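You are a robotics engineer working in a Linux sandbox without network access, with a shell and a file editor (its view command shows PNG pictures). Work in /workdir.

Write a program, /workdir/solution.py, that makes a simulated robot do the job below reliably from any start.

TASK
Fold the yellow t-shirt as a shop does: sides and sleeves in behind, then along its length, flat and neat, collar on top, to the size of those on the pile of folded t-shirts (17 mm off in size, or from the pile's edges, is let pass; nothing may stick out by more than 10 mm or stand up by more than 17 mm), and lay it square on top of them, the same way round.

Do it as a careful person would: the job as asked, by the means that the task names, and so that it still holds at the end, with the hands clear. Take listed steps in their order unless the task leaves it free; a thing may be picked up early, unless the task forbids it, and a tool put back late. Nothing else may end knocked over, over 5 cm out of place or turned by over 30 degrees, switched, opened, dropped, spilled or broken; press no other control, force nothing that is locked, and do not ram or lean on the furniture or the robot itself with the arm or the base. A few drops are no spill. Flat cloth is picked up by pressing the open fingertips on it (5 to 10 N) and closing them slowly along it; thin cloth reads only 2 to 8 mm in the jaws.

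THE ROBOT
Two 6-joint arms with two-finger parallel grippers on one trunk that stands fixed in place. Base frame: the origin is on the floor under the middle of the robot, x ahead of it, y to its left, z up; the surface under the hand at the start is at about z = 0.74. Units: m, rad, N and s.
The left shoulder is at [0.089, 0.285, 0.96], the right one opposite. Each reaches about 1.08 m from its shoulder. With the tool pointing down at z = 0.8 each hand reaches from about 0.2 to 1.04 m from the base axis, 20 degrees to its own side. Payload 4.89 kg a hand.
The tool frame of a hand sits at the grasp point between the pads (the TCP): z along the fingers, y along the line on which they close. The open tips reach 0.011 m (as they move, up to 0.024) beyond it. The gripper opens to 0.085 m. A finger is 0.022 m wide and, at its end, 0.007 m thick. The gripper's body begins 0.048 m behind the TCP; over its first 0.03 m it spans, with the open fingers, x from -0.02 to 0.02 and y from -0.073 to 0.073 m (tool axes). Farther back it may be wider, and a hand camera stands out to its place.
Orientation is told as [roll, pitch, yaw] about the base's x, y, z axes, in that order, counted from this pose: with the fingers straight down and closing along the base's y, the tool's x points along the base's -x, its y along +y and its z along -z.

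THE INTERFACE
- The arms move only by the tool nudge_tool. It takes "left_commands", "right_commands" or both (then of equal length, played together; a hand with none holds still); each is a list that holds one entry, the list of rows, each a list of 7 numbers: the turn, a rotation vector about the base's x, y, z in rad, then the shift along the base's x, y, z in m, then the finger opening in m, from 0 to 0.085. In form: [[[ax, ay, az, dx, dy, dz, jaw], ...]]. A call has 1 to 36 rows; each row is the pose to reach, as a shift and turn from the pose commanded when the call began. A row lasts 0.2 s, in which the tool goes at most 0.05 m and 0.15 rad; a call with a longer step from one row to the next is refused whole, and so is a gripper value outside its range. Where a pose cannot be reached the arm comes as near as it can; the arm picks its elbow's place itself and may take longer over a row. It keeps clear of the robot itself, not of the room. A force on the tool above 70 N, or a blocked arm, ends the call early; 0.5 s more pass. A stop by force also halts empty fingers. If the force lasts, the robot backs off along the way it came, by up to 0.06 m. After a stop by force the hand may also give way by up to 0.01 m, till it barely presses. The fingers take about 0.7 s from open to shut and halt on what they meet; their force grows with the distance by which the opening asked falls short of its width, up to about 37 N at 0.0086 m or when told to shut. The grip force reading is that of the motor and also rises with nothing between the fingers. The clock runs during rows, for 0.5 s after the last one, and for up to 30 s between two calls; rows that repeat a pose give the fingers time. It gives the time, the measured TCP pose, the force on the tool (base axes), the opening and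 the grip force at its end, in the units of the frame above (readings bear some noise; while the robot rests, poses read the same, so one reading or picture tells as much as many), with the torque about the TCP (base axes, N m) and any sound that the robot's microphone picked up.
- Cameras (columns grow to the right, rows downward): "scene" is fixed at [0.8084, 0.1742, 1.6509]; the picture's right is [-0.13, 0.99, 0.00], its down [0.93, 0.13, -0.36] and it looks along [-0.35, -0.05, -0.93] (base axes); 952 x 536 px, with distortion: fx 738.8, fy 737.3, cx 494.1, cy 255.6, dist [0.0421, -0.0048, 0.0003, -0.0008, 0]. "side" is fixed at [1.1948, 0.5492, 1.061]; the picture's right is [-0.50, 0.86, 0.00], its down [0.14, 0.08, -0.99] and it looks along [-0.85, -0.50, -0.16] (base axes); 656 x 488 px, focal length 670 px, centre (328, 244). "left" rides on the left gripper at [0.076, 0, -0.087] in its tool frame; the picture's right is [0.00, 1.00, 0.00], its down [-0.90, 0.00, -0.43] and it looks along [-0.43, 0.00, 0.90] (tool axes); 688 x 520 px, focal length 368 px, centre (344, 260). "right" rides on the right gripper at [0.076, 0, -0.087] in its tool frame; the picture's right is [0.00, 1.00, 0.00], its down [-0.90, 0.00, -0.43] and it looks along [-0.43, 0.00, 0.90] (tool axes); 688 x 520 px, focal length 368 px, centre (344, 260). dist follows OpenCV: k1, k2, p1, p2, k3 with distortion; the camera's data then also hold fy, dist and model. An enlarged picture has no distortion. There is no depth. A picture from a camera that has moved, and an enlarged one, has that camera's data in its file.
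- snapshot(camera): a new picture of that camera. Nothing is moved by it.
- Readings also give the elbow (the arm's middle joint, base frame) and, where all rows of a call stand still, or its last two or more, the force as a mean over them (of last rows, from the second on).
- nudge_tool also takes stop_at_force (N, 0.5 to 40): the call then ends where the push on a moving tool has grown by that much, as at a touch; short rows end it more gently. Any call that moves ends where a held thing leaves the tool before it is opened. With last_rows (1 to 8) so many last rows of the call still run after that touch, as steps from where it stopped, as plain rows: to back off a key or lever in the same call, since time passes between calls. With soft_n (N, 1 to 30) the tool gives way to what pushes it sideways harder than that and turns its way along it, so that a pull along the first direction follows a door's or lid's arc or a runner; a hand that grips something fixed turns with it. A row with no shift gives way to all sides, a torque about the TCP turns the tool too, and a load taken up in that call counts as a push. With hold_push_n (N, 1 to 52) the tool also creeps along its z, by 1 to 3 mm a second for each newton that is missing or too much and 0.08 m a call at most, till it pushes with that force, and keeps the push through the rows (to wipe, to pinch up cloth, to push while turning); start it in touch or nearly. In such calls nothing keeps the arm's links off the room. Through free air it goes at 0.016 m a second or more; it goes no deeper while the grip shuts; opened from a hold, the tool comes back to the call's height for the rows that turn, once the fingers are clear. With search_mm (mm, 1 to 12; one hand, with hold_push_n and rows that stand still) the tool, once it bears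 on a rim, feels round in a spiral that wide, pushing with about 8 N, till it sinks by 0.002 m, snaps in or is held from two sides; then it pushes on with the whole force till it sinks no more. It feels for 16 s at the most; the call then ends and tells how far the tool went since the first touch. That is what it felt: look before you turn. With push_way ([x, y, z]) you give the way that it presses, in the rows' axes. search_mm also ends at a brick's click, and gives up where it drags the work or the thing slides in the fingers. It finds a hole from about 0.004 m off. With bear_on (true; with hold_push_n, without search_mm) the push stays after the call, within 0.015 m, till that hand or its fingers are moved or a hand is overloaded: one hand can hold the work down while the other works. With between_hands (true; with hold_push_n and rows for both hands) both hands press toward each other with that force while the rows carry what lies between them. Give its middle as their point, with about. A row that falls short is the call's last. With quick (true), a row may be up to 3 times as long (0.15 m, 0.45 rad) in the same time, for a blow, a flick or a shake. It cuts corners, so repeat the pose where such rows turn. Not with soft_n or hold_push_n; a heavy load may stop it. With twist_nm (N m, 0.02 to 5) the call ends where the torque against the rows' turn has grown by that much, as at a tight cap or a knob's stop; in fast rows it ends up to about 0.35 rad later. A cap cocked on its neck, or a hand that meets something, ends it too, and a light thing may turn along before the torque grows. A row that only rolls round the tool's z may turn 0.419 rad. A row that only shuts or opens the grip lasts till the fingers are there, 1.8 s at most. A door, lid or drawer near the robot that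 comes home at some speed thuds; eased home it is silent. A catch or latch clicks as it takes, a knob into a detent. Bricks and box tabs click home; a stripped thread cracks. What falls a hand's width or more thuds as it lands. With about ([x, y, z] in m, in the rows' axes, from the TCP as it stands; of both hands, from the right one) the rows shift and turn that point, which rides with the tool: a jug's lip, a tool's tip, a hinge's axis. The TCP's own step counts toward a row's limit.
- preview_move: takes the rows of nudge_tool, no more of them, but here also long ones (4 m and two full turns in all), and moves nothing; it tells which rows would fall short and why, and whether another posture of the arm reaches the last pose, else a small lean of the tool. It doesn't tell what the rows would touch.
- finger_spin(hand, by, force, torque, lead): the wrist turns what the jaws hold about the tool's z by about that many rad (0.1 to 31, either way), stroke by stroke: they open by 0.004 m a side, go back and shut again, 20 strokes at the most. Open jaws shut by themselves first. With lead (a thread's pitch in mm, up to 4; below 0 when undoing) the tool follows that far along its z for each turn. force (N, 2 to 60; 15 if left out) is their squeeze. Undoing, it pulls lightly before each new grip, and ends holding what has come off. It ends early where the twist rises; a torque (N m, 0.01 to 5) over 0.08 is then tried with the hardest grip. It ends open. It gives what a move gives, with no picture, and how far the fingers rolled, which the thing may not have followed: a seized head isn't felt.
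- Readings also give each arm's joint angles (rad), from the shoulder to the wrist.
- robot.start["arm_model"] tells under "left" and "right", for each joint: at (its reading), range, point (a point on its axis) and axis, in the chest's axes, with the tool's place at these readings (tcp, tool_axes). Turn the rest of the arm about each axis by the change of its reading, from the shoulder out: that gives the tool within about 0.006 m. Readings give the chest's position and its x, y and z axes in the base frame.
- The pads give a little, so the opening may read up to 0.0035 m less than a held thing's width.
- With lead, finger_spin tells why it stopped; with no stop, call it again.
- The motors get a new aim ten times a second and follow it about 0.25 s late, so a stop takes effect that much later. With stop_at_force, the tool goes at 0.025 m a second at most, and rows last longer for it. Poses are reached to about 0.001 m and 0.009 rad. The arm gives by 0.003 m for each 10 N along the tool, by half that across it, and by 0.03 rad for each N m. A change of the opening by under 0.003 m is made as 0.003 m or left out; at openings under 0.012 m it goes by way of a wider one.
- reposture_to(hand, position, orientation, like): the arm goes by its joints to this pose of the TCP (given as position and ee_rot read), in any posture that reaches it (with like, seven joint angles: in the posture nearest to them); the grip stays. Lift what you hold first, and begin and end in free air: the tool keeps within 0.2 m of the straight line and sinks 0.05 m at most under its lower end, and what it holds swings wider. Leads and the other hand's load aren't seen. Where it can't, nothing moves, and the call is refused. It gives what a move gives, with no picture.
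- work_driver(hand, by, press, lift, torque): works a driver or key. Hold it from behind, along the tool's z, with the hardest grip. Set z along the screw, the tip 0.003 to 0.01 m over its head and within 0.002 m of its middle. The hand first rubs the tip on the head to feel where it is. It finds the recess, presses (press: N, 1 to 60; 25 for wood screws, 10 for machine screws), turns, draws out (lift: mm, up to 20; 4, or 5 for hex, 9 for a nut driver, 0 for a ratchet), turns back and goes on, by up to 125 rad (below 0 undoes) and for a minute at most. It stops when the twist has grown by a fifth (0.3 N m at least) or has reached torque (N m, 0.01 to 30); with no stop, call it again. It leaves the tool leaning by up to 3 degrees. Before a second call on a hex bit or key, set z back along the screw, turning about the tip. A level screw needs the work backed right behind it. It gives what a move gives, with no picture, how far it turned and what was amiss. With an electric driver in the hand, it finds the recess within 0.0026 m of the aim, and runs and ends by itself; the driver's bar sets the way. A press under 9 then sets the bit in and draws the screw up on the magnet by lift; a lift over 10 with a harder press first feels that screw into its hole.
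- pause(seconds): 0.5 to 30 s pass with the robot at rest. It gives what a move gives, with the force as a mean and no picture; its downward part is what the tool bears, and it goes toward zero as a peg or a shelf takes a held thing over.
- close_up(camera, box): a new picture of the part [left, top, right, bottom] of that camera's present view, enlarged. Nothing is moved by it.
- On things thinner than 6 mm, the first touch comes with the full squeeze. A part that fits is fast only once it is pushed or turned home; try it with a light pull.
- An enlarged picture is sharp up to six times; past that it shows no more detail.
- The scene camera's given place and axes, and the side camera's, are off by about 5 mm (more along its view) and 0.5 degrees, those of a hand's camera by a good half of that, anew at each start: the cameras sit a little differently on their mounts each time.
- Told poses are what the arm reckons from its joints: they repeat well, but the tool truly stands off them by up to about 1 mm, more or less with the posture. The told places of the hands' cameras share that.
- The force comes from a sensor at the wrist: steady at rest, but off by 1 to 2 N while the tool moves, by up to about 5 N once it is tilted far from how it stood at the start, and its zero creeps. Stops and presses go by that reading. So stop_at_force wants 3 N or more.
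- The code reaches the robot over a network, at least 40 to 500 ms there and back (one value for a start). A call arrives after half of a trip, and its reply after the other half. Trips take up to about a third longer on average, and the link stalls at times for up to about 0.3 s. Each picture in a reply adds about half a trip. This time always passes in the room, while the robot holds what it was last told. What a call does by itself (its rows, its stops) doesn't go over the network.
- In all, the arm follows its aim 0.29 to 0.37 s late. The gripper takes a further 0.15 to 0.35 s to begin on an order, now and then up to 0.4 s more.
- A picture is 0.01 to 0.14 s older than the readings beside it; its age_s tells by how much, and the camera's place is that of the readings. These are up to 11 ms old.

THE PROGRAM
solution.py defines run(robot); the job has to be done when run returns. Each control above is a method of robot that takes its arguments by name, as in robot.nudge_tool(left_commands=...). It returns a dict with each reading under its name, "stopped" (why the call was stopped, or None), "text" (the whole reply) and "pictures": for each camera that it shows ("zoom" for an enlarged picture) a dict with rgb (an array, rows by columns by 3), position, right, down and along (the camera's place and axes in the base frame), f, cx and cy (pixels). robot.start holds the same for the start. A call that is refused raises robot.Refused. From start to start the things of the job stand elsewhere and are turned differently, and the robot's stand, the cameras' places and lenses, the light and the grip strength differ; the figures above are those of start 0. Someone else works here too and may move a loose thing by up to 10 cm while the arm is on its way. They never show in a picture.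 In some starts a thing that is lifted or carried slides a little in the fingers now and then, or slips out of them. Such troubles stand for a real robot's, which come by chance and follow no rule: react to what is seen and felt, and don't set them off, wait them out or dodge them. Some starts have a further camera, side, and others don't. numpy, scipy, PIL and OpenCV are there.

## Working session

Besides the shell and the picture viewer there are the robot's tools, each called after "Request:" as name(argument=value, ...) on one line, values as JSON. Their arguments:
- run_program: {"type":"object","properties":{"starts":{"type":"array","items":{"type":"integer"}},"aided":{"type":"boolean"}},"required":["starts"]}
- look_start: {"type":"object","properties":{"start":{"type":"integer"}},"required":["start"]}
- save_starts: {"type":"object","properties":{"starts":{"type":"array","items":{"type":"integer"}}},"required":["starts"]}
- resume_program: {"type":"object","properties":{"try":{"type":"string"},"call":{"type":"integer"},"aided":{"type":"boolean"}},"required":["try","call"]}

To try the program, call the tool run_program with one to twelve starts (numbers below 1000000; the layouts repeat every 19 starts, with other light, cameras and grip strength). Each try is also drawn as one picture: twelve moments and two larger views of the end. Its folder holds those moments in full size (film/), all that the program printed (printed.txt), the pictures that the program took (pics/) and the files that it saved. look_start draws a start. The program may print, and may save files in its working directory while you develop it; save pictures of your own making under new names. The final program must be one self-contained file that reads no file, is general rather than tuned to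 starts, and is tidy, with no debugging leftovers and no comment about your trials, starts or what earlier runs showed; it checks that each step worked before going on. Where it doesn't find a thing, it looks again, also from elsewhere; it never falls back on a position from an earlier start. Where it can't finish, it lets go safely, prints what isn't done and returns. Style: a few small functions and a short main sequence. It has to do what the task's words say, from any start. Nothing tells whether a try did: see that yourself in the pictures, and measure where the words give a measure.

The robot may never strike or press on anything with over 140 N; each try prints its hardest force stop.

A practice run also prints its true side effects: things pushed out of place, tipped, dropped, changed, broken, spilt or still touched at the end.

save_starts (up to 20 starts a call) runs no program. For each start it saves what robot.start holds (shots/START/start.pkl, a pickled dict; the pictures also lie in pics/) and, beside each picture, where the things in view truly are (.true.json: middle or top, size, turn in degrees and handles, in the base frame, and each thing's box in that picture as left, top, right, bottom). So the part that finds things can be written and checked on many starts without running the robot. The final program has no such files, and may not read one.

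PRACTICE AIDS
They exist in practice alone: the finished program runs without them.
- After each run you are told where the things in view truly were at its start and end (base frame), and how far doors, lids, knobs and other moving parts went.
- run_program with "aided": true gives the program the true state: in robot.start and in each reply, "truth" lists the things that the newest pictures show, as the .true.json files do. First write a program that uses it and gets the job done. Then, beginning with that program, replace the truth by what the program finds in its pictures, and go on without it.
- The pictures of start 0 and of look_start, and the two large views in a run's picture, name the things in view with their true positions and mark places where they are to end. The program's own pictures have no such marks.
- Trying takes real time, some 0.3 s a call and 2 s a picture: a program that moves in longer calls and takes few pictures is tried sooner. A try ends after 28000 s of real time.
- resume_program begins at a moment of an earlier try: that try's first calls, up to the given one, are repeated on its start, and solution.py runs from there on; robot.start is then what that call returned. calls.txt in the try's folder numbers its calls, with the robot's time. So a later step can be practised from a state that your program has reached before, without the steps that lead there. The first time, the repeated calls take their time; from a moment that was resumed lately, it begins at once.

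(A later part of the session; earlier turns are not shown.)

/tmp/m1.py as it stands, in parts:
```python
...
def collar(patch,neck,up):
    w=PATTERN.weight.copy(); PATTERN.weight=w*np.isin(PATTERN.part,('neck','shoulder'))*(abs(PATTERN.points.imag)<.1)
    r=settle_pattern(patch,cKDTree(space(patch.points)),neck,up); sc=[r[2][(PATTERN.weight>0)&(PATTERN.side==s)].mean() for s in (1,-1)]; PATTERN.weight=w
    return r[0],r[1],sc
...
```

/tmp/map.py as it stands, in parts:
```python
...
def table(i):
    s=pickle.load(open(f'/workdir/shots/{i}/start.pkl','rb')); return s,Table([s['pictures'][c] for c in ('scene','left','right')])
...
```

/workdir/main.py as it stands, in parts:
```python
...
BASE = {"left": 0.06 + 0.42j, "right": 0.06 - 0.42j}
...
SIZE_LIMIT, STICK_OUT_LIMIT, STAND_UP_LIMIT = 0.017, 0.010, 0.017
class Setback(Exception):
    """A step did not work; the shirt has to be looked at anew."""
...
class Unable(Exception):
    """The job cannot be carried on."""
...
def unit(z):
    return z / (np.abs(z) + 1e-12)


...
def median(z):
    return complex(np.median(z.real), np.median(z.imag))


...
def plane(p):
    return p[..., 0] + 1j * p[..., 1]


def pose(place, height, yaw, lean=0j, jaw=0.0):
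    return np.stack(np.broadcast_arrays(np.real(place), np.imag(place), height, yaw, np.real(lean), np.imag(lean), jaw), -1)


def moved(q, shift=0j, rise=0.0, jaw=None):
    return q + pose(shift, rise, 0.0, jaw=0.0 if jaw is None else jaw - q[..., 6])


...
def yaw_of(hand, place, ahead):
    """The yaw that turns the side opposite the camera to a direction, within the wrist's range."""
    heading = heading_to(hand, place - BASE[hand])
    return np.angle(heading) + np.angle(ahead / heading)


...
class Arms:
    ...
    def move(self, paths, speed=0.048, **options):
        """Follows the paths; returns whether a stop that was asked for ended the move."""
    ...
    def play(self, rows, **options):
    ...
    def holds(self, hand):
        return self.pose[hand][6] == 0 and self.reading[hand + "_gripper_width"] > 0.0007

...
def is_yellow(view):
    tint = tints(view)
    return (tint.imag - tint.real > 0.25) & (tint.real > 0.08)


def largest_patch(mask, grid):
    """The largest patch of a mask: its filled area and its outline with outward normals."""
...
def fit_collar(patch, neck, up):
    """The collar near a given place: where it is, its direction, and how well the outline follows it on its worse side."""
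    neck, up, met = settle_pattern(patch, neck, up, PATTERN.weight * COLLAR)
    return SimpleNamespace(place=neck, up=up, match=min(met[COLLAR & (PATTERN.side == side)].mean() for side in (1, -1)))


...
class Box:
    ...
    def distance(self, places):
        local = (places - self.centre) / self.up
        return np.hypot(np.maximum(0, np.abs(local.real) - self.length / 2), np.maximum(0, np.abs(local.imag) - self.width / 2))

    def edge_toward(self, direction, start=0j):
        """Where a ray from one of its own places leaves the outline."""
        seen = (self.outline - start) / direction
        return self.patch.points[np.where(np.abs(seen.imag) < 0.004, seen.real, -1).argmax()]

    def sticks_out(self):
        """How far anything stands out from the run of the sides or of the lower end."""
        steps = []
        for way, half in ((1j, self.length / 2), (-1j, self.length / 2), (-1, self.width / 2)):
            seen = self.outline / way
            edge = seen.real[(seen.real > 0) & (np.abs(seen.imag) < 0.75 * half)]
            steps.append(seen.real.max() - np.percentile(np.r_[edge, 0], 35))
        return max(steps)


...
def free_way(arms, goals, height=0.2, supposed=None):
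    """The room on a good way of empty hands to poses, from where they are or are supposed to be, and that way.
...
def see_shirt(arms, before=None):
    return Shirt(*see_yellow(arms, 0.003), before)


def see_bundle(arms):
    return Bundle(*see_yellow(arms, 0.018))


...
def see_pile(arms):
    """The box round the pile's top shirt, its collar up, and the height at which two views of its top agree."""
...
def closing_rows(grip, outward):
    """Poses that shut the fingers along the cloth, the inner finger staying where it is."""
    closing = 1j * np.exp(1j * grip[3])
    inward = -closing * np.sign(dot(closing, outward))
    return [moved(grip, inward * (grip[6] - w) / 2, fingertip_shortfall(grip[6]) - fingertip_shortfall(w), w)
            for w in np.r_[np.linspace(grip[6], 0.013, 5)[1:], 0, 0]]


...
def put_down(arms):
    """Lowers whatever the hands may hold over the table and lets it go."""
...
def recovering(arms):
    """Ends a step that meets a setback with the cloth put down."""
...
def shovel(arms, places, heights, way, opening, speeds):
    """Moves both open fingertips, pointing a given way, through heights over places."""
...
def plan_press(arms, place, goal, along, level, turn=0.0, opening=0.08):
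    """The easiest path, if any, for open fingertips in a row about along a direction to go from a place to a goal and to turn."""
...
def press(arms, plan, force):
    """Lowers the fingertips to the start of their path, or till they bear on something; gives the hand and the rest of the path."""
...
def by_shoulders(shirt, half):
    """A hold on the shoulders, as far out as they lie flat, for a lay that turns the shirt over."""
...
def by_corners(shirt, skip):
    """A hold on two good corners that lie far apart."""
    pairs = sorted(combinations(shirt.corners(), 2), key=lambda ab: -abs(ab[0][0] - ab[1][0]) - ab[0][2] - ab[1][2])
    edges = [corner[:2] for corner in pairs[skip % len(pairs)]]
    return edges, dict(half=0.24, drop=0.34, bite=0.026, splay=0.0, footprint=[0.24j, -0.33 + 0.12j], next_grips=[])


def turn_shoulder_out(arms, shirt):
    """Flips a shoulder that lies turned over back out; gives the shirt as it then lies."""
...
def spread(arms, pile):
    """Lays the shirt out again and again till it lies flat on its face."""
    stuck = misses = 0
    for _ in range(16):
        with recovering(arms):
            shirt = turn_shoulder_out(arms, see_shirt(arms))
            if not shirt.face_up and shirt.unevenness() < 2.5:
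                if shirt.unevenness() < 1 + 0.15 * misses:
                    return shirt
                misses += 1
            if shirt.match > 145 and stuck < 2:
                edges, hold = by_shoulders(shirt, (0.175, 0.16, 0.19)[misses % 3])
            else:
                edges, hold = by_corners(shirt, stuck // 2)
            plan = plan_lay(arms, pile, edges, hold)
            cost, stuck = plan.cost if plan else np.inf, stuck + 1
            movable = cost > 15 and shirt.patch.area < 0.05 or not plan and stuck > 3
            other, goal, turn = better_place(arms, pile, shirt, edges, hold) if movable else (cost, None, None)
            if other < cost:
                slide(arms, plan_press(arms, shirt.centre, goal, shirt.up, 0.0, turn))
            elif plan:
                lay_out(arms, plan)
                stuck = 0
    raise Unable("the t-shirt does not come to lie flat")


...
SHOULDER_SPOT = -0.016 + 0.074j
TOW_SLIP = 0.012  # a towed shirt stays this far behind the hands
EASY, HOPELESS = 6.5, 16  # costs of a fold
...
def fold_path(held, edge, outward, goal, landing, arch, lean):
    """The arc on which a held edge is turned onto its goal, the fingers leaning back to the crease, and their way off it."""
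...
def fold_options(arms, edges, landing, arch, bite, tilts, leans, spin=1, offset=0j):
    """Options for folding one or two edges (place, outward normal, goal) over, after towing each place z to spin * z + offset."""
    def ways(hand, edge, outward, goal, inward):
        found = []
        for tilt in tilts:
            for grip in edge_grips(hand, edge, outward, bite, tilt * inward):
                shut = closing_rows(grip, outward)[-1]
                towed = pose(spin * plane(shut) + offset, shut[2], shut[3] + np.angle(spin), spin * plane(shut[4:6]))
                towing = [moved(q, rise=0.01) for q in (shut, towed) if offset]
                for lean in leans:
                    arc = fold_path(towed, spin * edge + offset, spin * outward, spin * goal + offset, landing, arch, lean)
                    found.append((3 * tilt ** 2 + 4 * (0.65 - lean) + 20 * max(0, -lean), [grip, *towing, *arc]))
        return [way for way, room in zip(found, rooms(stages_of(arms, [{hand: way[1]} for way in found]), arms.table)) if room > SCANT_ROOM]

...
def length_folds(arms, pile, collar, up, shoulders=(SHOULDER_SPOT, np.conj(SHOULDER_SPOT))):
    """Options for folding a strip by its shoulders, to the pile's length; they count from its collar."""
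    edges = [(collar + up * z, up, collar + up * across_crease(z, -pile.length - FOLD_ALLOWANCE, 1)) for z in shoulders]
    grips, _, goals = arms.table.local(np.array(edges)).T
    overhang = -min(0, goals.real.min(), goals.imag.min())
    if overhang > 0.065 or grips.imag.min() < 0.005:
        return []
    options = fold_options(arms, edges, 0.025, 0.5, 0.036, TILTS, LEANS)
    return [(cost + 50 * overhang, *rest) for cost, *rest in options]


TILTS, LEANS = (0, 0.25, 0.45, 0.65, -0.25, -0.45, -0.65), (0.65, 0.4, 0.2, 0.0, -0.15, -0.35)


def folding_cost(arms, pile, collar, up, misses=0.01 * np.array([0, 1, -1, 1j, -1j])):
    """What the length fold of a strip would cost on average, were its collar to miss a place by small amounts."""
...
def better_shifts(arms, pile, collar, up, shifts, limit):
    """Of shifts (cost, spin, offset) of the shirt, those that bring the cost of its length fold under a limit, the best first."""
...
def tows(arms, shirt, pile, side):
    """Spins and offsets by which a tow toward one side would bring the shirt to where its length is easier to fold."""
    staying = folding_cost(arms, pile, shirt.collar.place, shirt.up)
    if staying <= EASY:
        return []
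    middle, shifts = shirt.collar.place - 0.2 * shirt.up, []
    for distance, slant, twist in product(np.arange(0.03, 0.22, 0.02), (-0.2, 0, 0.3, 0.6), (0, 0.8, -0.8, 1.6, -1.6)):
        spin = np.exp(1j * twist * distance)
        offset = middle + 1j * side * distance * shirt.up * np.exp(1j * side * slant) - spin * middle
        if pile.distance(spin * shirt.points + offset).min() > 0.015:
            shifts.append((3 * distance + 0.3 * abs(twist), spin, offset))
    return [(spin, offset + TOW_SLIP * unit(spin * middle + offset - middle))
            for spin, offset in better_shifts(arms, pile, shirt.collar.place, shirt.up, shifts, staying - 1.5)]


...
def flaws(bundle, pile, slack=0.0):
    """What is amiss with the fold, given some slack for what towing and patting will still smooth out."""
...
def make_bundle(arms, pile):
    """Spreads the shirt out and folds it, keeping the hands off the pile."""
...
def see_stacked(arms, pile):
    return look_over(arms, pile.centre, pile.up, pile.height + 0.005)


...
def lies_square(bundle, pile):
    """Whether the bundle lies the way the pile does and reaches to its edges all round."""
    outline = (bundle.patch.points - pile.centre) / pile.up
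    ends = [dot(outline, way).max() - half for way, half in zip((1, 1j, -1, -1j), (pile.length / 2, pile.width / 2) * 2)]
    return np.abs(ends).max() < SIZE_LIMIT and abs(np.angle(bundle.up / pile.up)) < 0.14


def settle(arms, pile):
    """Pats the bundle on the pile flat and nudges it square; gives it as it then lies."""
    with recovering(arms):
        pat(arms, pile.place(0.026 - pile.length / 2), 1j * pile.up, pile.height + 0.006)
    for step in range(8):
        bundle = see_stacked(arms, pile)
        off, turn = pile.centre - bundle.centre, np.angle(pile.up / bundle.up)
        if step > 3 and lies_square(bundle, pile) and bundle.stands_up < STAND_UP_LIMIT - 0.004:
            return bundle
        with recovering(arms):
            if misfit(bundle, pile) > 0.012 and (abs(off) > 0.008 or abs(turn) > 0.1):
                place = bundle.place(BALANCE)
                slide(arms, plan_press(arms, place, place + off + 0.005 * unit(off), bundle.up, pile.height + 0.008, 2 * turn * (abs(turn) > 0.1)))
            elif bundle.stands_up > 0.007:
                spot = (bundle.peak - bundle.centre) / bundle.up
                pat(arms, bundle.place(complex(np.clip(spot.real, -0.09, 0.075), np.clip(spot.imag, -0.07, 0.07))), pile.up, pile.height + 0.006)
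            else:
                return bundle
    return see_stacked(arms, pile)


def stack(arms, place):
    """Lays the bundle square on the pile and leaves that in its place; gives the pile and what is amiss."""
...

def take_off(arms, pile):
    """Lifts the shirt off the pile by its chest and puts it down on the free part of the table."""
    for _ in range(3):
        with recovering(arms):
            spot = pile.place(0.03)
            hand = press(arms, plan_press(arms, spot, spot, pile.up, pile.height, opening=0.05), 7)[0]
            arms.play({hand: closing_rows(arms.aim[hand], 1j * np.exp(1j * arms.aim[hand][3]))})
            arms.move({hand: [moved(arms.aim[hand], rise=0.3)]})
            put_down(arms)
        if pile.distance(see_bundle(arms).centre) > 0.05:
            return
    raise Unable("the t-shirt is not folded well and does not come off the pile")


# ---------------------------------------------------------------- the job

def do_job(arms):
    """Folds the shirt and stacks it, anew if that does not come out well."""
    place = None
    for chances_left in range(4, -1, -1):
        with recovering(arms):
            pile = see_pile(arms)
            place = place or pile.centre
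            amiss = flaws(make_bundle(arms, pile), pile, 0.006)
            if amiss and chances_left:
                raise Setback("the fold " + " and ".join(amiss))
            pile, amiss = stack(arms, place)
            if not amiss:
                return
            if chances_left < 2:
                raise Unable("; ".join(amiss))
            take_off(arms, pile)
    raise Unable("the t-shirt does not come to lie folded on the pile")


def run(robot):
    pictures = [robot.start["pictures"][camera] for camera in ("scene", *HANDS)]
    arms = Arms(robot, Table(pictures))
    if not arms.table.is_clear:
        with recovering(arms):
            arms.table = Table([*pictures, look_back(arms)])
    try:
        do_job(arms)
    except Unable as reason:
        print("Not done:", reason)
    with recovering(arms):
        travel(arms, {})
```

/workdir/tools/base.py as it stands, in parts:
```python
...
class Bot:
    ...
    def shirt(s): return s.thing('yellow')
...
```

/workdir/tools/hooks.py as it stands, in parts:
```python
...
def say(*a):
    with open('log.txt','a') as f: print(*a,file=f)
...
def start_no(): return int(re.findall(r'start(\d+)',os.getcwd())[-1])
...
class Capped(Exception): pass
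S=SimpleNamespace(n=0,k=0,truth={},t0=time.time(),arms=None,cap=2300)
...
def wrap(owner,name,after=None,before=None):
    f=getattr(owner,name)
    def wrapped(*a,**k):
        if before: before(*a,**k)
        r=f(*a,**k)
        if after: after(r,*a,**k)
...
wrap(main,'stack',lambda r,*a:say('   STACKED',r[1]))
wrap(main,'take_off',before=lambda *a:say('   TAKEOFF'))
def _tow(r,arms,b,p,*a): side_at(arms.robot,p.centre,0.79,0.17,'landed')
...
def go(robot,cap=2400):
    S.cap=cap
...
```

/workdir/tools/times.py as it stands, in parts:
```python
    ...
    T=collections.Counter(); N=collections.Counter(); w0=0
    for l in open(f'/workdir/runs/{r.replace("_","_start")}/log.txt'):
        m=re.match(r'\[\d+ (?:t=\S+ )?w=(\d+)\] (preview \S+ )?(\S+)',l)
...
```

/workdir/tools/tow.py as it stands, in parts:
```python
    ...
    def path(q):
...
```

View /workdir/viz/a.jpg

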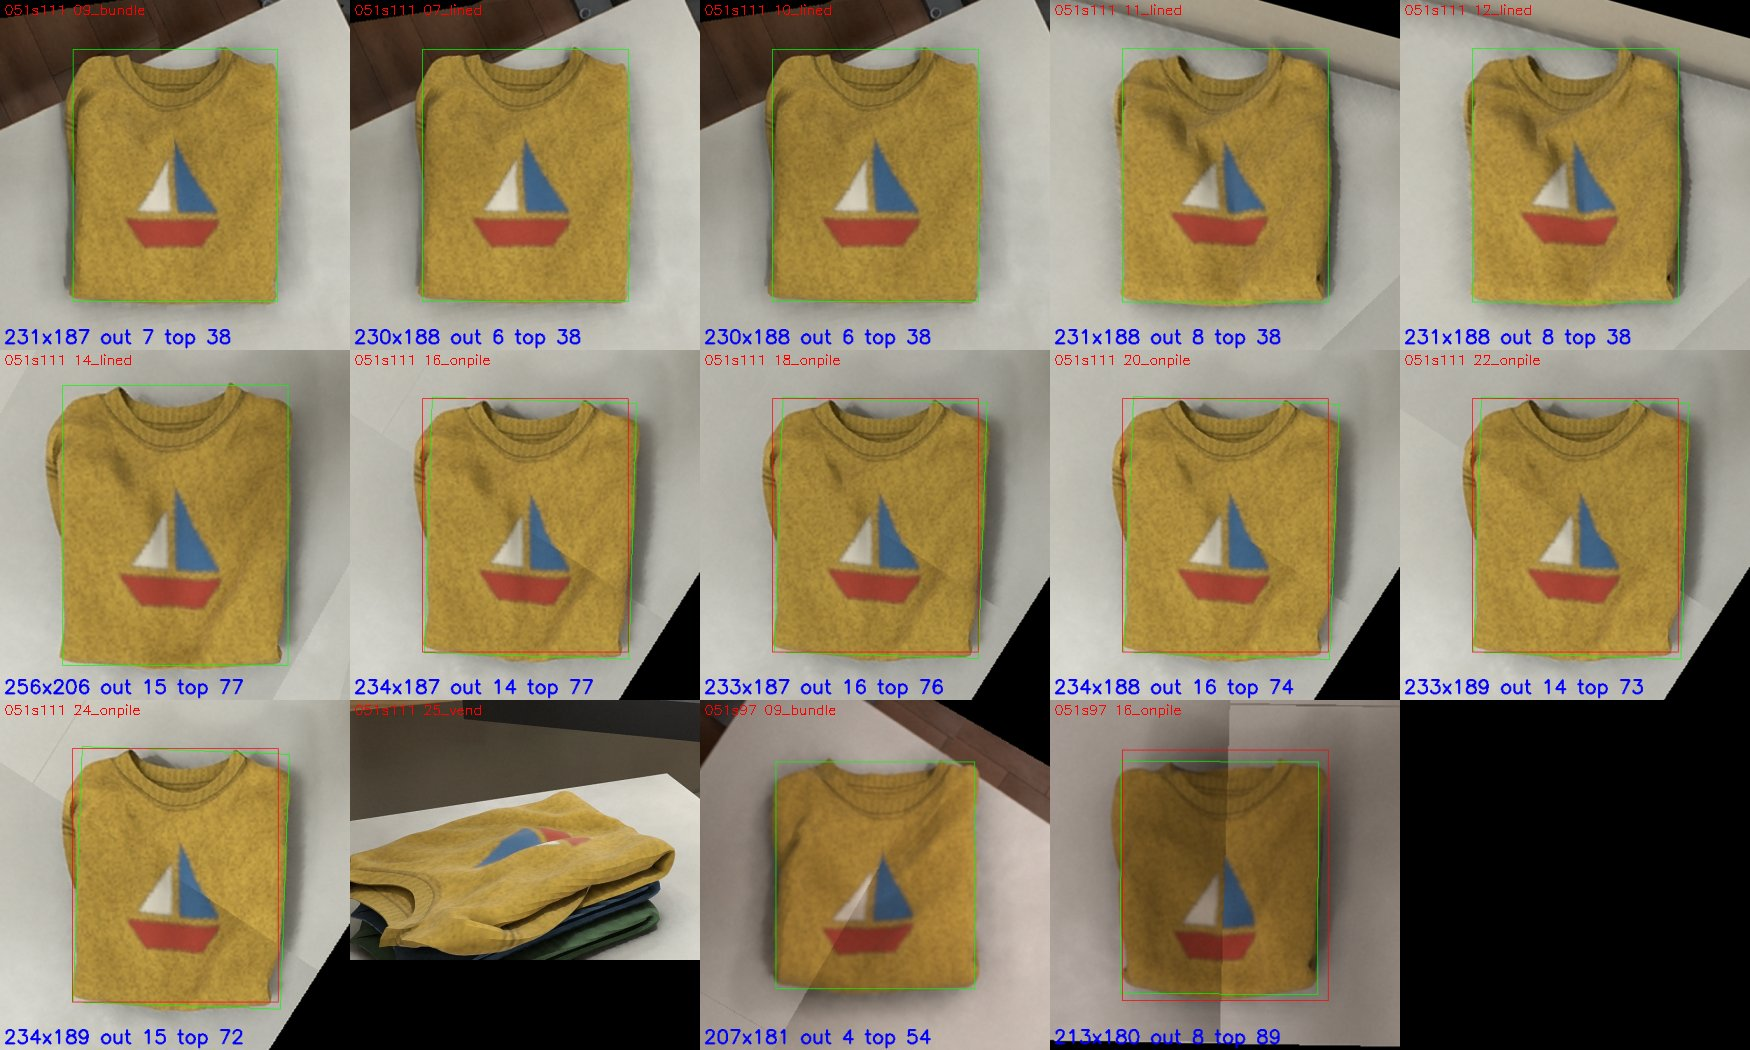

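```bash
cd /workdir; cat > /tmp/prof2.py <<'E'
import sys,glob,re; sys.path[:0]=['/workdir']
import cv2,numpy as np
from main import *
for d in sorted(sum([glob.glob(f'/workdir/runs/{r}_*') for r in sys.argv[1:]],[])):
    fs=sorted(glob.glob(d+'/raw*_strip.jpg'))
    if not fs: continue
    im=cv2.imread(fs[0])[...,::-1].copy(); g=np.add.outer(np.arange(1,-1,-1/250),1j*np.arange(1,-1,-1/250))*.24
    p=largest_patch(is_yellow(im),g); c=fit_collar(p,p.points.real.max()+0j,1+0j)
    o=p.points-c.place
    L=open(d+'/log.txt').read(); pre=L[:L.find('BOX strip')]
    folds=''.join('2' if x.count(':')==2 else '1' for x in re.findall(r'FOLD cost \S+ (\{.*\})',pre))
    dirs=re.findall(r'SHIRT.* dir (\S+)',pre)[-1]
    print(d[-12:].replace('start',''),folds.ljust(5),'T' if 'TOWFOLD' in pre else ' ','dir',dirs.rjust(4),'m%.2f'%c.match,*['  '+' '.join('%3d'%(1000*(s*o.imag)[abs(o.real+dn)<.006].max()) for dn in (.045,.1,.16,.22,.28,.34,.4)) for s in (1,-1)])
E
python3 /tmp/prof2.py 048 049 051
```

```text
/048_62 211   T dir    9 m0.89   101 103 106 106 107 107 104    91  75  73  73  72  63  64
/048_63 22    T dir    9 m0.63   108 108 106 108 107 106 105    78  82  82  84  82  77  75
/048_64 212   T dir   11 m0.76   107 111 115 122 116 101  90    84  75  77  76  72  66  62
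/048_75 211   T dir    8 m0.70   126 127 125 129 125 123 112    75  76  79  83  79  70  54
/049_81 211   T dir   10 m0.57   110 109 107 103 101 102 100    89  86  87  92  85  77  70
/049_82 212   T dir    5 m0.55   109 111 111 112 112 108 102    83  80  80  80  78  76  73
/049_83 211     dir   -6 m0.54    89  90  92  91  85  84  80    95  91  93  91  87  79  70
/049_85 211   T dir    7 m0.62   123 120 115 116 116 114 111    68  63  70  72  70  60  55
/049_94 2111  T dir    2 m0.71   109 110 112 115 113 109 101    78  73  71  71  67  55  55
051_100 2111  T dir   13 m0.90   108 107 105 105 103  99  96    90  81  83  89  79  68  69
051_103 211   T dir    6 m0.49   121 117 113 114 109 101  92    81  83  85  82  75  72  62
051_104 211   T dir   17 m0.57   109 110 111 113 114 110 108    62  53  57  60  63  51  44
051_106 22      dir   23 m0.84    93  91  88  86  83  81  78    87  87  85  84  83  78  75
051_108 22    T dir   21 m0.68    92  90  94  96  94  91  86    99  96  95  95  92  87  80
051_109 22      dir    4 m0.71    89  91  91  91  90  89  85    94  92  89  90  87  84  82
051_110 22      dir   28 m0.50   101 104 102 102  99  94  92    89  86  85  85  81  78  69
051_111 22      dir   31 m0.52   100 100  99  98  97  93  88    92  85  85  85  82  76  69
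051_112 22      dir   41 m0.77    90  95  94  92  92  93  93    85  82  79  78  79  79  77
051_113 2111  T dir   13 m0.44   112 112 109 108 106 101  97    84  87  86  88  84  74  65
/051_95 22      dir   26 m0.77    96  99 100 100  96  91  88    91  86  88  86  84  81  79
/051_97 22      dir   67 m0.84    90  92  95  95  92  87  80    97  84  88  89  86  81  77
```

```bash
cd /workdir; for d in runs/048_start{62,63,64,75} runs/049_start{81,82,85,94} runs/051_start{100,103,104,108,113}; do echo -n "${d#runs/} "; awk '/SHIRT/{if(t){print p, "->", t, "=>", $(NF-2), $NF; exit}; p=$(NF-2)" "$NF} /TOWFOLD/{t=$3" "$5}' $d/log.txt; done
```

```text
048_start62 (0.335+0.274j) 9 -> (0.319+0.166j) -5 => (0.318+0.179j) 3
048_start63 (0.318+0.284j) -4 -> (0.34+0.114j) 8 => (0.333+0.133j) 3
048_start64 (0.295+0.279j) -6 -> (0.309+0.107j) 16 => (0.3+0.133j) 7
048_start75 (0.259+0.255j) 8 -> (0.279+0.107j) -7 => (0.257+0.139j) 3
049_start81 (0.335+0.258j) 7 -> (0.346+0.169j) -4 => (0.33+0.196j) 5
049_start82 (0.311+0.267j) -8 -> (0.322+0.096j) 8 => (0.311+0.122j) 0
049_start85 (0.322+0.242j) 9 -> (0.338+0.135j) -10 => (0.32+0.165j) 1
049_start94 (0.275+0.246j) 17 -> (0.273+0.098j) -14 => (0.267+0.114j) 3
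051_start100 (0.319+0.256j) 6 -> (0.33+0.154j) 4 => (0.316+0.18j) 10
051_start103 (0.307+0.225j) 7 -> (0.345+0.111j) -10 => (0.314+0.14j) 1
051_start104 (0.333+0.261j) 10 -> (0.312+0.101j) -7 => (0.304+0.12j) 3
051_start108 (0.295+0.23j) 25 -> (0.284+0.17j) -5 => (0.28+0.182j) 21
051_start113 (0.268+0.259j) 9 -> (0.29+0.12j) -6 => (0.272+0.142j) 6
```

```bash
cd /workdir; python3 - <<'E'
s=open('main.py').read()
def rep(a,b,n=1):
    global s
    assert s.count(a)==n,(a,s.count(a)); s=s.replace(a,b)
rep('''    options = fold_options(arms, edges, 0.025, 0.5, 0.036, TILTS, LEANS)
''','''    options = fold_options(arms, edges, 0.025, 0.5, 0.036, (0, 0.25, 0.45, 0.65, -0.3, -0.5), (0.65, 0.4, 0.2, 0.0, -0.15, -0.35))
''')
rep('''TILTS, LEANS = (0, 0.25, 0.45, 0.65, -0.25, -0.45, -0.65), (0.65, 0.4, 0.2, 0.0, -0.15, -0.35)


''','')
rep("TOW_SLIP = 0.012  # a towed shirt stays this far behind the hands","TOW_LAG = 0.22  # a towed shirt stays behind the hands by this part of its way")
rep('''        found = []
        for tilt in tilts:''','''        found, lag = [], TOW_LAG * (spin * edge + offset - edge)
        for tilt in tilts:''')
rep("towed = pose(spin * plane(shut) + offset, shut[2]","towed = pose(spin * plane(shut) + offset + lag, shut[2]")
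rep("fold_path(towed, spin * edge + offset, spin * outward, spin * goal + offset, landing","fold_path(towed, spin * edge + offset + lag, spin * outward, spin * goal + offset - lag / 2, landing")
rep('''    return [(spin, offset + TOW_SLIP * unit(spin * middle + offset - middle))
            for spin, offset in better_shifts(arms, pile, shirt.collar.place, shirt.up, shifts, staying - 1.5)]
''','''    return better_shifts(arms, pile, shirt.collar.place, shirt.up, shifts, staying - 1.5)
''')
rep('''    def sticks_out(self):
        """How far anything stands out from the run of the sides or of the lower end."""
        steps = []
        for way, half in ((1j, self.length / 2), (-1j, self.length / 2), (-1, self.width / 2)):
            seen = self.outline / way
            edge = seen.real[(seen.real > 0) & (np.abs(seen.imag) < 0.75 * half)]
            steps.append(seen.real.max() - np.percentile(np.r_[edge, 0], 35))
        return max(steps)
''','''    def bulge(self):
        """What stands out most from the run of the sides or of the lower end: how far, from where, and which way."""
        found = []
        for way, half in ((1j, self.length / 2), (-1j, self.length / 2), (-1, self.width / 2)):
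            seen = self.outline / way
            run = np.percentile(np.r_[seen.real[(seen.real > 0) & (np.abs(seen.imag) < 0.75 * half)], 0], 35)
            along = np.median(seen.imag[seen.real > seen.real.max() - 0.003])
            found.append((seen.real.max() - run, self.place(way * complex(run, along)), way * self.up))
        return max(found, key=lambda bulge: bulge[0])

    def sticks_out(self):
        return self.bulge()[0]
''')
rep('''        if step > 3 and lies_square(bundle, pile) and bundle.stands_up < STAND_UP_LIMIT - 0.004:
            return bundle
''','''        if step > 3 and lies_square(bundle, pile) and not flaws(bundle, pile, -0.001):
            return bundle
''')
rep('''            elif bundle.stands_up > 0.007:
                spot''','''            elif bundle.sticks_out() > STICK_OUT_LIMIT - 0.001 and (step % 2 or bundle.stands_up < 0.007):
                tuck_in(arms, bundle, pile.height)
            elif bundle.stands_up > 0.007:
                spot''')
rep('''def settle(arms, pile):
    """Pats the bundle on the pile flat and nudges it square; gives it as it then lies."""''','''def tuck_in(arms, bundle, level):
    """Pushes what sticks out of the bundle back in."""
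    size, foot, outward = bundle.bulge()
    shovel(arms, foot + outward * np.array([size + 0.03, size + 0.012, 0.003, 0.035]), level, -outward, 0.04, [0.012, 0.006, 0.02])


def settle(arms, pile):
    """Nudges the bundle on the pile square, tucks it in and pats it flat; gives it as it then lies."""''')
old=s[s.index("def take_off("):s.index("def run(robot)")]
new='''# ---------------------------------------------------------------- the job

def shake_out(arms, pile):
    """Undoes the folds: lifts the shirt by one end till it hangs loose, and lets it down on the free part of the table."""
    for attempt in range(4):
        with recovering(arms):
            bundle = see_bundle(arms)
            level = 0.0 if pile.distance(bundle.centre) else pile.height
            if level:
                bundle = see_stacked(arms, pile)
            spot = bundle.edge_toward(1) - (0.045 + 0.02 * attempt) * bundle.up
            hand = press(arms, plan_press(arms, spot, spot, bundle.up, level, opening=0.05), 7)[0]
            arms.play({hand: closing_rows(arms.aim[hand], 1j * np.exp(1j * arms.aim[hand][3]))})
            if not arms.holds(hand):
                raise Setback("a pinch came up empty")
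            above = pose(arms.table.place(0.26 + 0.22j), 0.46, arms.aim[hand][3])
            arms.move(free_way(arms, {hand: above}, 0.4)[1])
            put_down(arms)
            return


def fold_and_stack(arms, pile, place, last_chance):
    """One go at the whole job; gives what is amiss with the shirt on the pile."""
    amiss = flaws(make_bundle(arms, pile), pile, 0.006)
    if amiss and not last_chance:
        raise Setback("the fold " + " and ".join(amiss))
    return stack(arms, place)


def do_job(arms):
    """Folds the shirt and stacks it, anew if that does not come out well."""
    pile = place = None
    for chances_left in range(5, -1, -1):
        with recovering(arms):
            if pile:
                shake_out(arms, pile)
            pile = see_pile(arms)
            place = place or pile.centre
            pile, amiss = fold_and_stack(arms, pile, place, not chances_left)
            if not amiss:
                return
            raise (Setback if chances_left > 1 else Unable)("; ".join(amiss))
    raise Unable("the t-shirt does not come to lie folded on the pile")


'''
s=s.replace(old,new)
rep('''    stuck = misses = 0
    for _ in range(16):
        with recovering(arms):
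''','''    stuck = misses = blind = 0
    for _ in range(14):
        if blind > 3:
            break
        with recovering(arms):
''')
rep('''                edges, hold = by_shoulders(shirt, (0.175, 0.16, 0.19)[misses % 3])
            else:
                edges, hold = by_corners(shirt, stuck // 2)
''','''                edges, hold = by_shoulders(shirt, (0.175, 0.16, 0.19)[misses % 3])
            else:
                edges, hold = by_corners(shirt, stuck // 2)
''')
open('main.py','w').write(s)
E
grep -n "def spread" -A 28 main.py
```

```text
1078:def spread(arms, pile):
1079-    """Lays the shirt out again and again till it lies flat on its face."""
1080-    stuck = misses = blind = 0
1081-    for _ in range(14):
1082-        if blind > 3:
1083-            break
1084-        with recovering(arms):
1085-            shirt = turn_shoulder_out(arms, see_shirt(arms))
1086-            if not shirt.face_up and shirt.unevenness() < 2.5:
1087-                if shirt.unevenness() < 1 + 0.15 * misses:
1088-                    return shirt
1089-                misses += 1
1090-            if shirt.match > 145 and stuck < 2:
1091-                edges, hold = by_shoulders(shirt, (0.175, 0.16, 0.19)[misses % 3])
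1092-            else:
1093-                edges, hold = by_corners(shirt, stuck // 2)
1094-            plan = plan_lay(arms, pile, edges, hold)
1095-            cost, stuck = plan.cost if plan else np.inf, stuck + 1
1096-            movable = cost > 15 and shirt.patch.area < 0.05 or not plan and stuck > 3
1097-            other, goal, turn = better_place(arms, pile, shirt, edges, hold) if movable else (cost, None, None)
1098-            if other < cost:
1099-                slide(arms, plan_press(arms, shirt.centre, goal, shirt.up, 0.0, turn))
1100-            elif plan:
1101-                lay_out(arms, plan)
1102-                stuck = 0
1103-    raise Unable("the t-shirt does not come to lie flat")
1104-
1105-
1106-# ---------------------------------------------------------------- folding
```

```bash
cd /workdir; python3 - <<'E'
s=open('main.py').read()
def rep(a,b,n=1):
    global s
    assert s.count(a)==n,(a,s.count(a)); s=s.replace(a,b)
rep('''    for _ in range(14):
        if blind > 3:
            break
        with recovering(arms):
            shirt = turn_shoulder_out(arms, see_shirt(arms))
''','''    for _ in range(14):
        with recovering(arms):
            shirt = turn_shoulder_out(arms, see_shirt(arms))
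            blind = 0 if shirt.match > 145 else blind + 1
            if blind > 5:
                break
''')
rep("if shirt.match > 145 and stuck < 2:","if not blind and stuck < 2:")
rep('raise Unable("the t-shirt does not come to lie flat")','raise Setback("the t-shirt does not come to lie flat")')
rep('''            above = pose(arms.table.place(0.26 + 0.22j), 0.46, arms.aim[hand][3])
            arms.move(free_way(arms, {hand: above}, 0.4)[1])
''','''            middle, held = arms.table.place(0.26 + 0.22j), arms.aim[hand]
            above = pose(middle, 0.46, yaw_of(hand, middle, unit(middle - BASE[hand])))
            arms.move({hand: [moved(held, 0.2 * (middle - spot), 0.2), above]})
''')
open('main.py','w').write(s)
h=open('tools/hooks.py').read()
h=h.replace("wrap(main,'take_off',before=lambda *a:say('   TAKEOFF'))","wrap(main,'shake_out',before=lambda *a:say('   SHAKEOUT'))\nwrap(main,'tuck_in',before=lambda a,b,l:say('   TUCK',np.round(1000*b.sticks_out())))")
h+='''
def force_redo(where):
    """dev: pretend once that the fold is bad on the table or on the pile, and stop when the shirt is spread again"""
    f=main.flaws; S.forced=0
    def flaws(b,p,slack=0.):
        r=f(b,p,slack)
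        if not S.forced and sys._getframe(1).f_code.co_name=={'table':'fold_and_stack','pile':'stack'}[where]: S.forced=1; return r+['forced']
        return r
    main.flaws=flaws
    def stop(*a):
        if S.forced: say('   SPREAD AGAIN'); raise Capped()
    wrap(main,'spread',stop)
'''
open('tools/hooks.py','w').write(h)
E
cat > solution.py <<'E'
import sys; sys.path.insert(0,'/workdir/tools')
from hooks import *
def run(robot):
    if start_no()==111: force_redo('pile')
    if start_no()==106: force_redo('table')
    go(robot,cap=3300)
E
cat tools/mock3.py | head -60; (timeout 500 python3 tools/mock3.py 5 2>&1 | tail -25 | cut -c1-160) 
```

```text
"""dry run with a synthetic cloth: python3 tools/mock3.py START..."""
import sys,os,pickle,glob,json,time; sys.path[:0]=['/workdir/tools','/workdir']
import numpy as np, cv2
from mock2 import Mock,R0
import solution, hooks; from hooks import *
G=np.add.outer(np.arange(-0.1,1.4,0.001),1j*np.arange(-1,1,0.001))
def look(im,z): return cv2.remap(im,((z.imag+1)*1000).astype(np.float32),((z.real+0.1)*1000).astype(np.float32),cv2.INTER_NEAREST)
def poly(z): return cv2.fillPoly(np.zeros(G.shape,np.uint8),[np.c_[(z.imag+1)*1000,(z.real+.1)*1000].round().astype(np.int32)],1)
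half=np.array([z for _,z in HALF_OUTLINE]); OUT=np.r_[half,np.conj(half[::-1])]
W=SimpleNamespace()
def flat(neck,up,face): W.mask=poly(neck+up*OUT); W.face=face; W.print=neck-0.15*up; W.h=0.003; W.heap=None
class M(Mock):
    def snapshot(s,camera):
        if camera not in HANDS: return dict(s.st)
        R=s.R[camera]; pos=s.p[camera]+R@[0.076,0,-0.087]
        p=dict(position=pos,right=R@[0,1,0],down=R@[-.9026,0,-.4305],along=R@[-.4305,0,.9026],f=368,cx=344,cy=260)
        c,r=np.meshgrid(np.arange(688),np.arange(520)); d=p['along']+((c-344)/368)[...,None]*p['right']+((r-260)/368)[...,None]*p['down']
        hit=lambda h:plane(pos+d*((TABLE_Z+h-pos[2])/np.minimum(d[...,2],-1e-3))[...,None])
        im=np.full((520,688,3),(190,185,175),np.uint8)
        z=hit(0.033); on=look(W.pile,z)>0; im[on]=(60,90,170); im[on&(abs(z-W.pc)<0.03)]=(200,60,60)
        z=hit(W.h); on=look(W.mask,z)>0; im[on]=(220,170,40)
        if W.face: im[on&(abs(z-W.print)<0.03)]=(30,60,160)
        p['rgb']=im; return dict(s.st,pictures={camera:p})
def laid(r,arms,plan):
    if plan.body is None:
        k=np.argmin([abs(plane(q)-W.cuff) for q in plan.grips.values()]); sg=SIDE[list(plan.grips)[k]]
        cuff=plan.end+sg*0.25*plan.turned
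        for side in (1,-1):
            a,b=mirrored(CUFF_TOP,side),mirrored(HEM_CORNER,-side)
            up=-sg*plan.turned/unit(b-a); neck=cuff-up*a
            if dot(neck-plan.end,plan.forward)<0: break
        flat(neck,up,side*W.sg>0); W.mask*=(dot(G-plan.end,plan.forward)<0.02)
    else: flat(plan.end+0.085*plan.forward,plan.forward,not W.face)
def planned(r,*a): pass
def slid(r,arms,plan,force=4):
    place,goal,turn=S.way[0],S.way[-1],S.turn
    if W.mask.sum()>60000 and force<5 and W.h<.01: goal=goal-min(abs(goal-place),.018)*unit(goal-place)
    if force>5: W.pile=look(W.pile,G-goal+place); W.pc+=goal-place; return
    W.mask=look(W.mask,(G-goal)*np.exp(-1j*turn)+place); W.print=goal+(W.print-place)*np.exp(1j*turn); W.heap=W.heap and (W.heap[0],goal+(W.heap[1]-place)*np.exp(1j*turn),W.heap[2]); W.cuff=goal+(W.cuff-place)*np.exp(1j*turn)
wrap(main,'slide',slid)
def folded(r,arms,plan):
    e=list(plan[2].values())[0]
    if W.tow[1]: sp,o=W.tow; W.mask=look(W.mask,(G-o)/sp); e=(sp*e[0]+o,0,sp*e[2]+o); W.tow=(1,0)
    crease,square=(e[0]+e[2])/2,unit(e[0]-e[2])
    if W.mask.sum()<76000: crease=crease+.008*square
    if len(plan[1])==1 and not W.__dict__.pop('half',0): W.half=1; W.mask=W.mask*((dot(G-crease,square)<0)|(abs(G-plane(list(plan[1].values())[0][0]))>0.17)).astype(np.uint8)
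    else:
        keep=dot(G-crease,square)<0; W.mask=(W.mask|look(W.mask,G-2*dot(G-crease,square)*square))*keep.astype(np.uint8)
        if W.mask.sum()<60000: W.face=True; W.print=G[W.mask>0].mean()+.03*square
W.tow=(1,0); wrap(main,'plan_side_fold',lambda r,*a:setattr(W,'tow',r[1:]))
def stacked(r,arms,bundle,pile,*a,**k): W.mask=look(W.mask,(G-pile.centre)/pile.up*bundle.up+bundle.centre); W.h=.05; W.print=pile.place(-.03)
def pushed(r,arms,places,*a): d=(places[2]-places[1])*(len(places)==4); W.pile=look(W.pile,G-d); W.mask=look(W.mask,G-d); W.pc+=d; W.print+=d
wrap(main,'shovel',pushed); wrap(main,'lay_out',laid); wrap(main,'fold',folded); wrap(main,'tow',stacked)
main.relief=lambda p,g,h:np.full(g.shape,h[10]); S.relief=np.zeros((400,400))
for st in map(int,sys.argv[1:]):
    d=f'/tmp/runs/999_start{st}'; os.makedirs(d,exist_ok=True); os.chdir(d); os.system('rm -f *'); S.k=S.n=0; np.random.seed(st); W.sg=1 if st%38<19 else -1
    seen=pickle.load(open(f'/workdir/runs/025_start{st%19}/seen.pkl','rb')); P=seen['pile']; W.pile=poly(P.points); W.pc=P.centre
    W.mask=poly(seen['shirt'][2].points); W.face=False; W.h=0.003; W.print=0; W.heap=None
    m=M(st,[]); t=time.time()
    real=main.see_shirt; first=[1]
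  1    PINCH {'right': ((0.337+0.362j), 'lean 0.05')}
  1    SHIRT area 0.080 up False score 169 uneven 6.08 collar 0.96 at (0.321+0.14j) dir 10
  1    FOLD cost 0.2 {'r': 0.6}
  1    PINCH {'right': ((0.11+0.253j), 'lean 0.25')}
  1    SHIRT area 0.070 up False score 139 uneven 6.99 collar 0.89 at (0.322+0.14j) dir 10
  1    BOX strip 0.420 x 0.170 out 12 extent [-0.211 -0.095  0.096] top 0.813 local (0.321+0.139j)
  1    FOLD cost 6.2 {'l': 0.48, 'r': -0.05}
  1    PINCH {'left': ((0.512+0.104j), 'lean 0.54'), 'right': ((0.489+0.24j), 'lean 0.30')}
  1    BOX lined 0.237 x 0.173 out 7 extent [-0.119 -0.092  0.092] top 0.813 local (0.164+0.112j)
  1    RELIEF peak 0 at (104-49j) med 0 true 73
  1    BOX bundle 0.240 x 0.177 out 7 extent [-0.12  -0.094  0.094] top 0.813 local (0.164+0.112j)
  1    PILE (0.916-0.391j) local (0.69+0.185j) yaw 153.8 size 0.232 0.189 h 0.034
  1    BOX lined 0.237 x 0.173 out 7 extent [-0.119 -0.092  0.092] top 0.813 local (0.164+0.112j)
  1    PILE (0.916-0.391j) local (0.69+0.185j) yaw 153.8 size 0.232 0.189 h 0.034
  1    DEPOT [0.69 +0.185j 0.477+0.413j] 0.31
  1    SLIDE [0.18+0.11j 0.56+0.45j] 1.28 4 {'right': 'lean 0.00'}
  1    BOX lined 0.237 x 0.173 out 7 extent [-0.119 -0.092  0.092] top 0.813 local (0.551+0.462j)
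  1    PILE (0.917-0.391j) local (0.691+0.185j) yaw 153.6 size 0.232 0.190 h 0.032
  1    TOW from (310-2j) turn 0.1
  1    PINCH {'right': ((0.605+0.361j), 'lean 0.20')}
  1    BOX lined 0.267 x 0.193 out 7 extent [-0.134 -0.102  0.102] top 0.813 local (0.704+0.186j)
  1    RELIEF peak -41 at (105-48j) med -41 true 32
  1    BOX onpile 0.244 x 0.177 out 6 extent [-0.123 -0.094  0.094] top 0.813 local (0.692+0.186j)
  1    RESULT off (0.7+1.6j) turn 0.3 misfit 9 square True up 0 []
  1    STACKED []
```

Request:
run_program(starts=[119,122,123,132,106,111], aided=true)

```text
start 119: the program ran to its end; ended at 332 s after 172 calls; force stops 0; side effects: none; picture: runs/052_start119/film.png
truly, at the start (base frame, m): yellow t-shirt middle [0.642, -0.463, 0.766], its own corners (two of the hem, then the upper outer ends) [[0.634, -0.479, 0.741], [0.695, -0.452, 0.741], [0.733, -0.434, 0.745], [0.562, -0.521, 0.741]], the middle of its top edge [0.757, -0.474, 0.741], 24% lying open
truly, at the end (base frame, m): yellow t-shirt middle [0.931, -0.378, 0.795], its own corners (two of the hem, then the upper outer ends) [[0.891, -0.438, 0.791], [0.906, -0.392, 0.794], [0.971, -0.445, 0.795], [0.9, -0.388, 0.795]], the middle of its top edge [0.875, -0.469, 0.791], 27% lying open

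start 122: the program ran to its end; ended at 543 s after 273 calls; force stops 0; side effects: boat tee is still touched; picture: runs/052_start122/film.png
truly, at the start (base frame, m): yellow t-shirt middle [0.655, -0.515, 0.766], its own corners (two of the hem, then the upper outer ends) [[0.657, -0.534, 0.741], [0.695, -0.479, 0.741], [0.719, -0.444, 0.745], [0.616, -0.606, 0.741]], the middle of its top edge [0.76, -0.467, 0.741], 24% lying open
truly, at the end (base frame, m): yellow t-shirt middle [0.568, -0.512, 0.747], its own corners (two of the hem, then the upper outer ends) [[0.407, -0.614, 0.741], [0.377, -0.392, 0.742], [0.626, -0.332, 0.741], [0.653, -0.739, 0.756]], the middle of its top edge [0.748, -0.508, 0.742], 84% lying open

start 123: the program ran to its end; ended at 504 s after 237 calls; force stops 0; side effects: boat tee is still touched; picture: runs/052_start123/film.png
truly, at the start (base frame, m): yellow t-shirt middle [0.603, -0.528, 0.766], its own corners (two of the hem, then the upper outer ends) [[0.591, -0.543, 0.741], [0.657, -0.53, 0.741], [0.698, -0.522, 0.745], [0.512, -0.566, 0.741]], the middle of its top edge [0.712, -0.567, 0.741], 24% lying open
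truly, at the end (base frame, m): yellow t-shirt middle [0.515, -0.371, 0.75], its own corners (two of the hem, then the upper outer ends) [[0.71, -0.325, 0.761], [0.72, -0.469, 0.759], [0.402, -0.358, 0.757], [0.455, -0.394, 0.745]], the middle of its top edge [0.329, -0.388, 0.742], 53% lying open; folded blue t-shirt middle [0.931, -0.453, 0.771], turned -164.0 degrees; folded green t-shirt middle [0.942, -0.462, 0.75], turned -166.0 degrees; cotton reel middle [1.144, -0.405, 0.758], turned 0.0 degrees; needle case middle [1.155, -0.49, 0.768], turned 0.0 degrees

start 132: the program ran to its end; ended at 481 s after 205 calls; force stops 0; side effects: none; picture: runs/052_start132/film.png
truly, at the start (base frame, m): yellow t-shirt middle [0.704, -0.427, 0.766], its own corners (two of the hem, then the upper outer ends) [[0.698, -0.445, 0.741], [0.755, -0.409, 0.741], [0.79, -0.385, 0.745], [0.633, -0.496, 0.741]], the middle of its top edge [0.819, -0.422, 0.741], 24% lying open
truly, at the end (base frame, m): yellow t-shirt middle [0.913, -0.518, 0.793], its own corners (two of the hem, then the upper outer ends) [[0.919, -0.569, 0.79], [0.9, -0.569, 0.789], [0.983, -0.585, 0.789], [0.902, -0.541, 0.792]], the middle of its top edge [0.893, -0.641, 0.784], 29% lying open

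start 106: the program ran to its end; ended at 469 s after 231 calls; force stops 0; side effects: boat tee is still touched; picture: runs/052_start106/film.png
truly, at the start (base frame, m): yellow t-shirt middle [0.743, -0.036, 0.766], its own corners (two of the hem, then the upper outer ends) [[0.752, -0.053, 0.741], [0.766, 0.013, 0.741], [0.774, 0.054, 0.745], [0.742, -0.135, 0.741]], the middle of its top edge [0.821, 0.049, 0.741], 24% lying open; folded blue t-shirt middle [0.923, 0.245, 0.771], turned -149.0 degrees; folded green t-shirt middle [0.93, 0.238, 0.75], turned -152.0 degrees
truly, at the end (base frame, m): yellow t-shirt middle [0.47, -0.13, 1.041], its own corners (two of the hem, then the upper outer ends) [[0.551, -0.229, 0.976], [0.491, -0.154, 1.101], [0.489, -0.119, 1.015], [0.488, -0.085, 0.828]], the middle of its top edge [0.515, -0.177, 1.065], 14% lying open

start 111: the program ran to its end; ended at 408 s after 240 calls; force stops 0; side effects: none; picture: runs/052_start111/film.png
truly, at the start (base frame, m): yellow t-shirt middle [0.718, 0.028, 0.766], its own corners (two of the hem, then the upper outer ends) [[0.719, 0.009, 0.741], [0.758, 0.063, 0.741], [0.782, 0.098, 0.745], [0.677, -0.062, 0.741]], the middle of its top edge [0.823, 0.074, 0.741], 24% lying open; folded blue t-shirt middle [0.931, 0.263, 0.771], turned -120.0 degrees; folded green t-shirt middle [0.946, 0.264, 0.75], turned -122.0 degrees
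truly, at the end (base frame, m): yellow t-shirt middle [0.919, 0.271, 0.793], its own corners (two of the hem, then the upper outer ends) [[0.956, 0.262, 0.79], [0.943, 0.216, 0.79], [0.989, 0.27, 0.796], [0.932, 0.267, 0.789]], the middle of its top edge [1.03, 0.225, 0.783], 31% lying open
```

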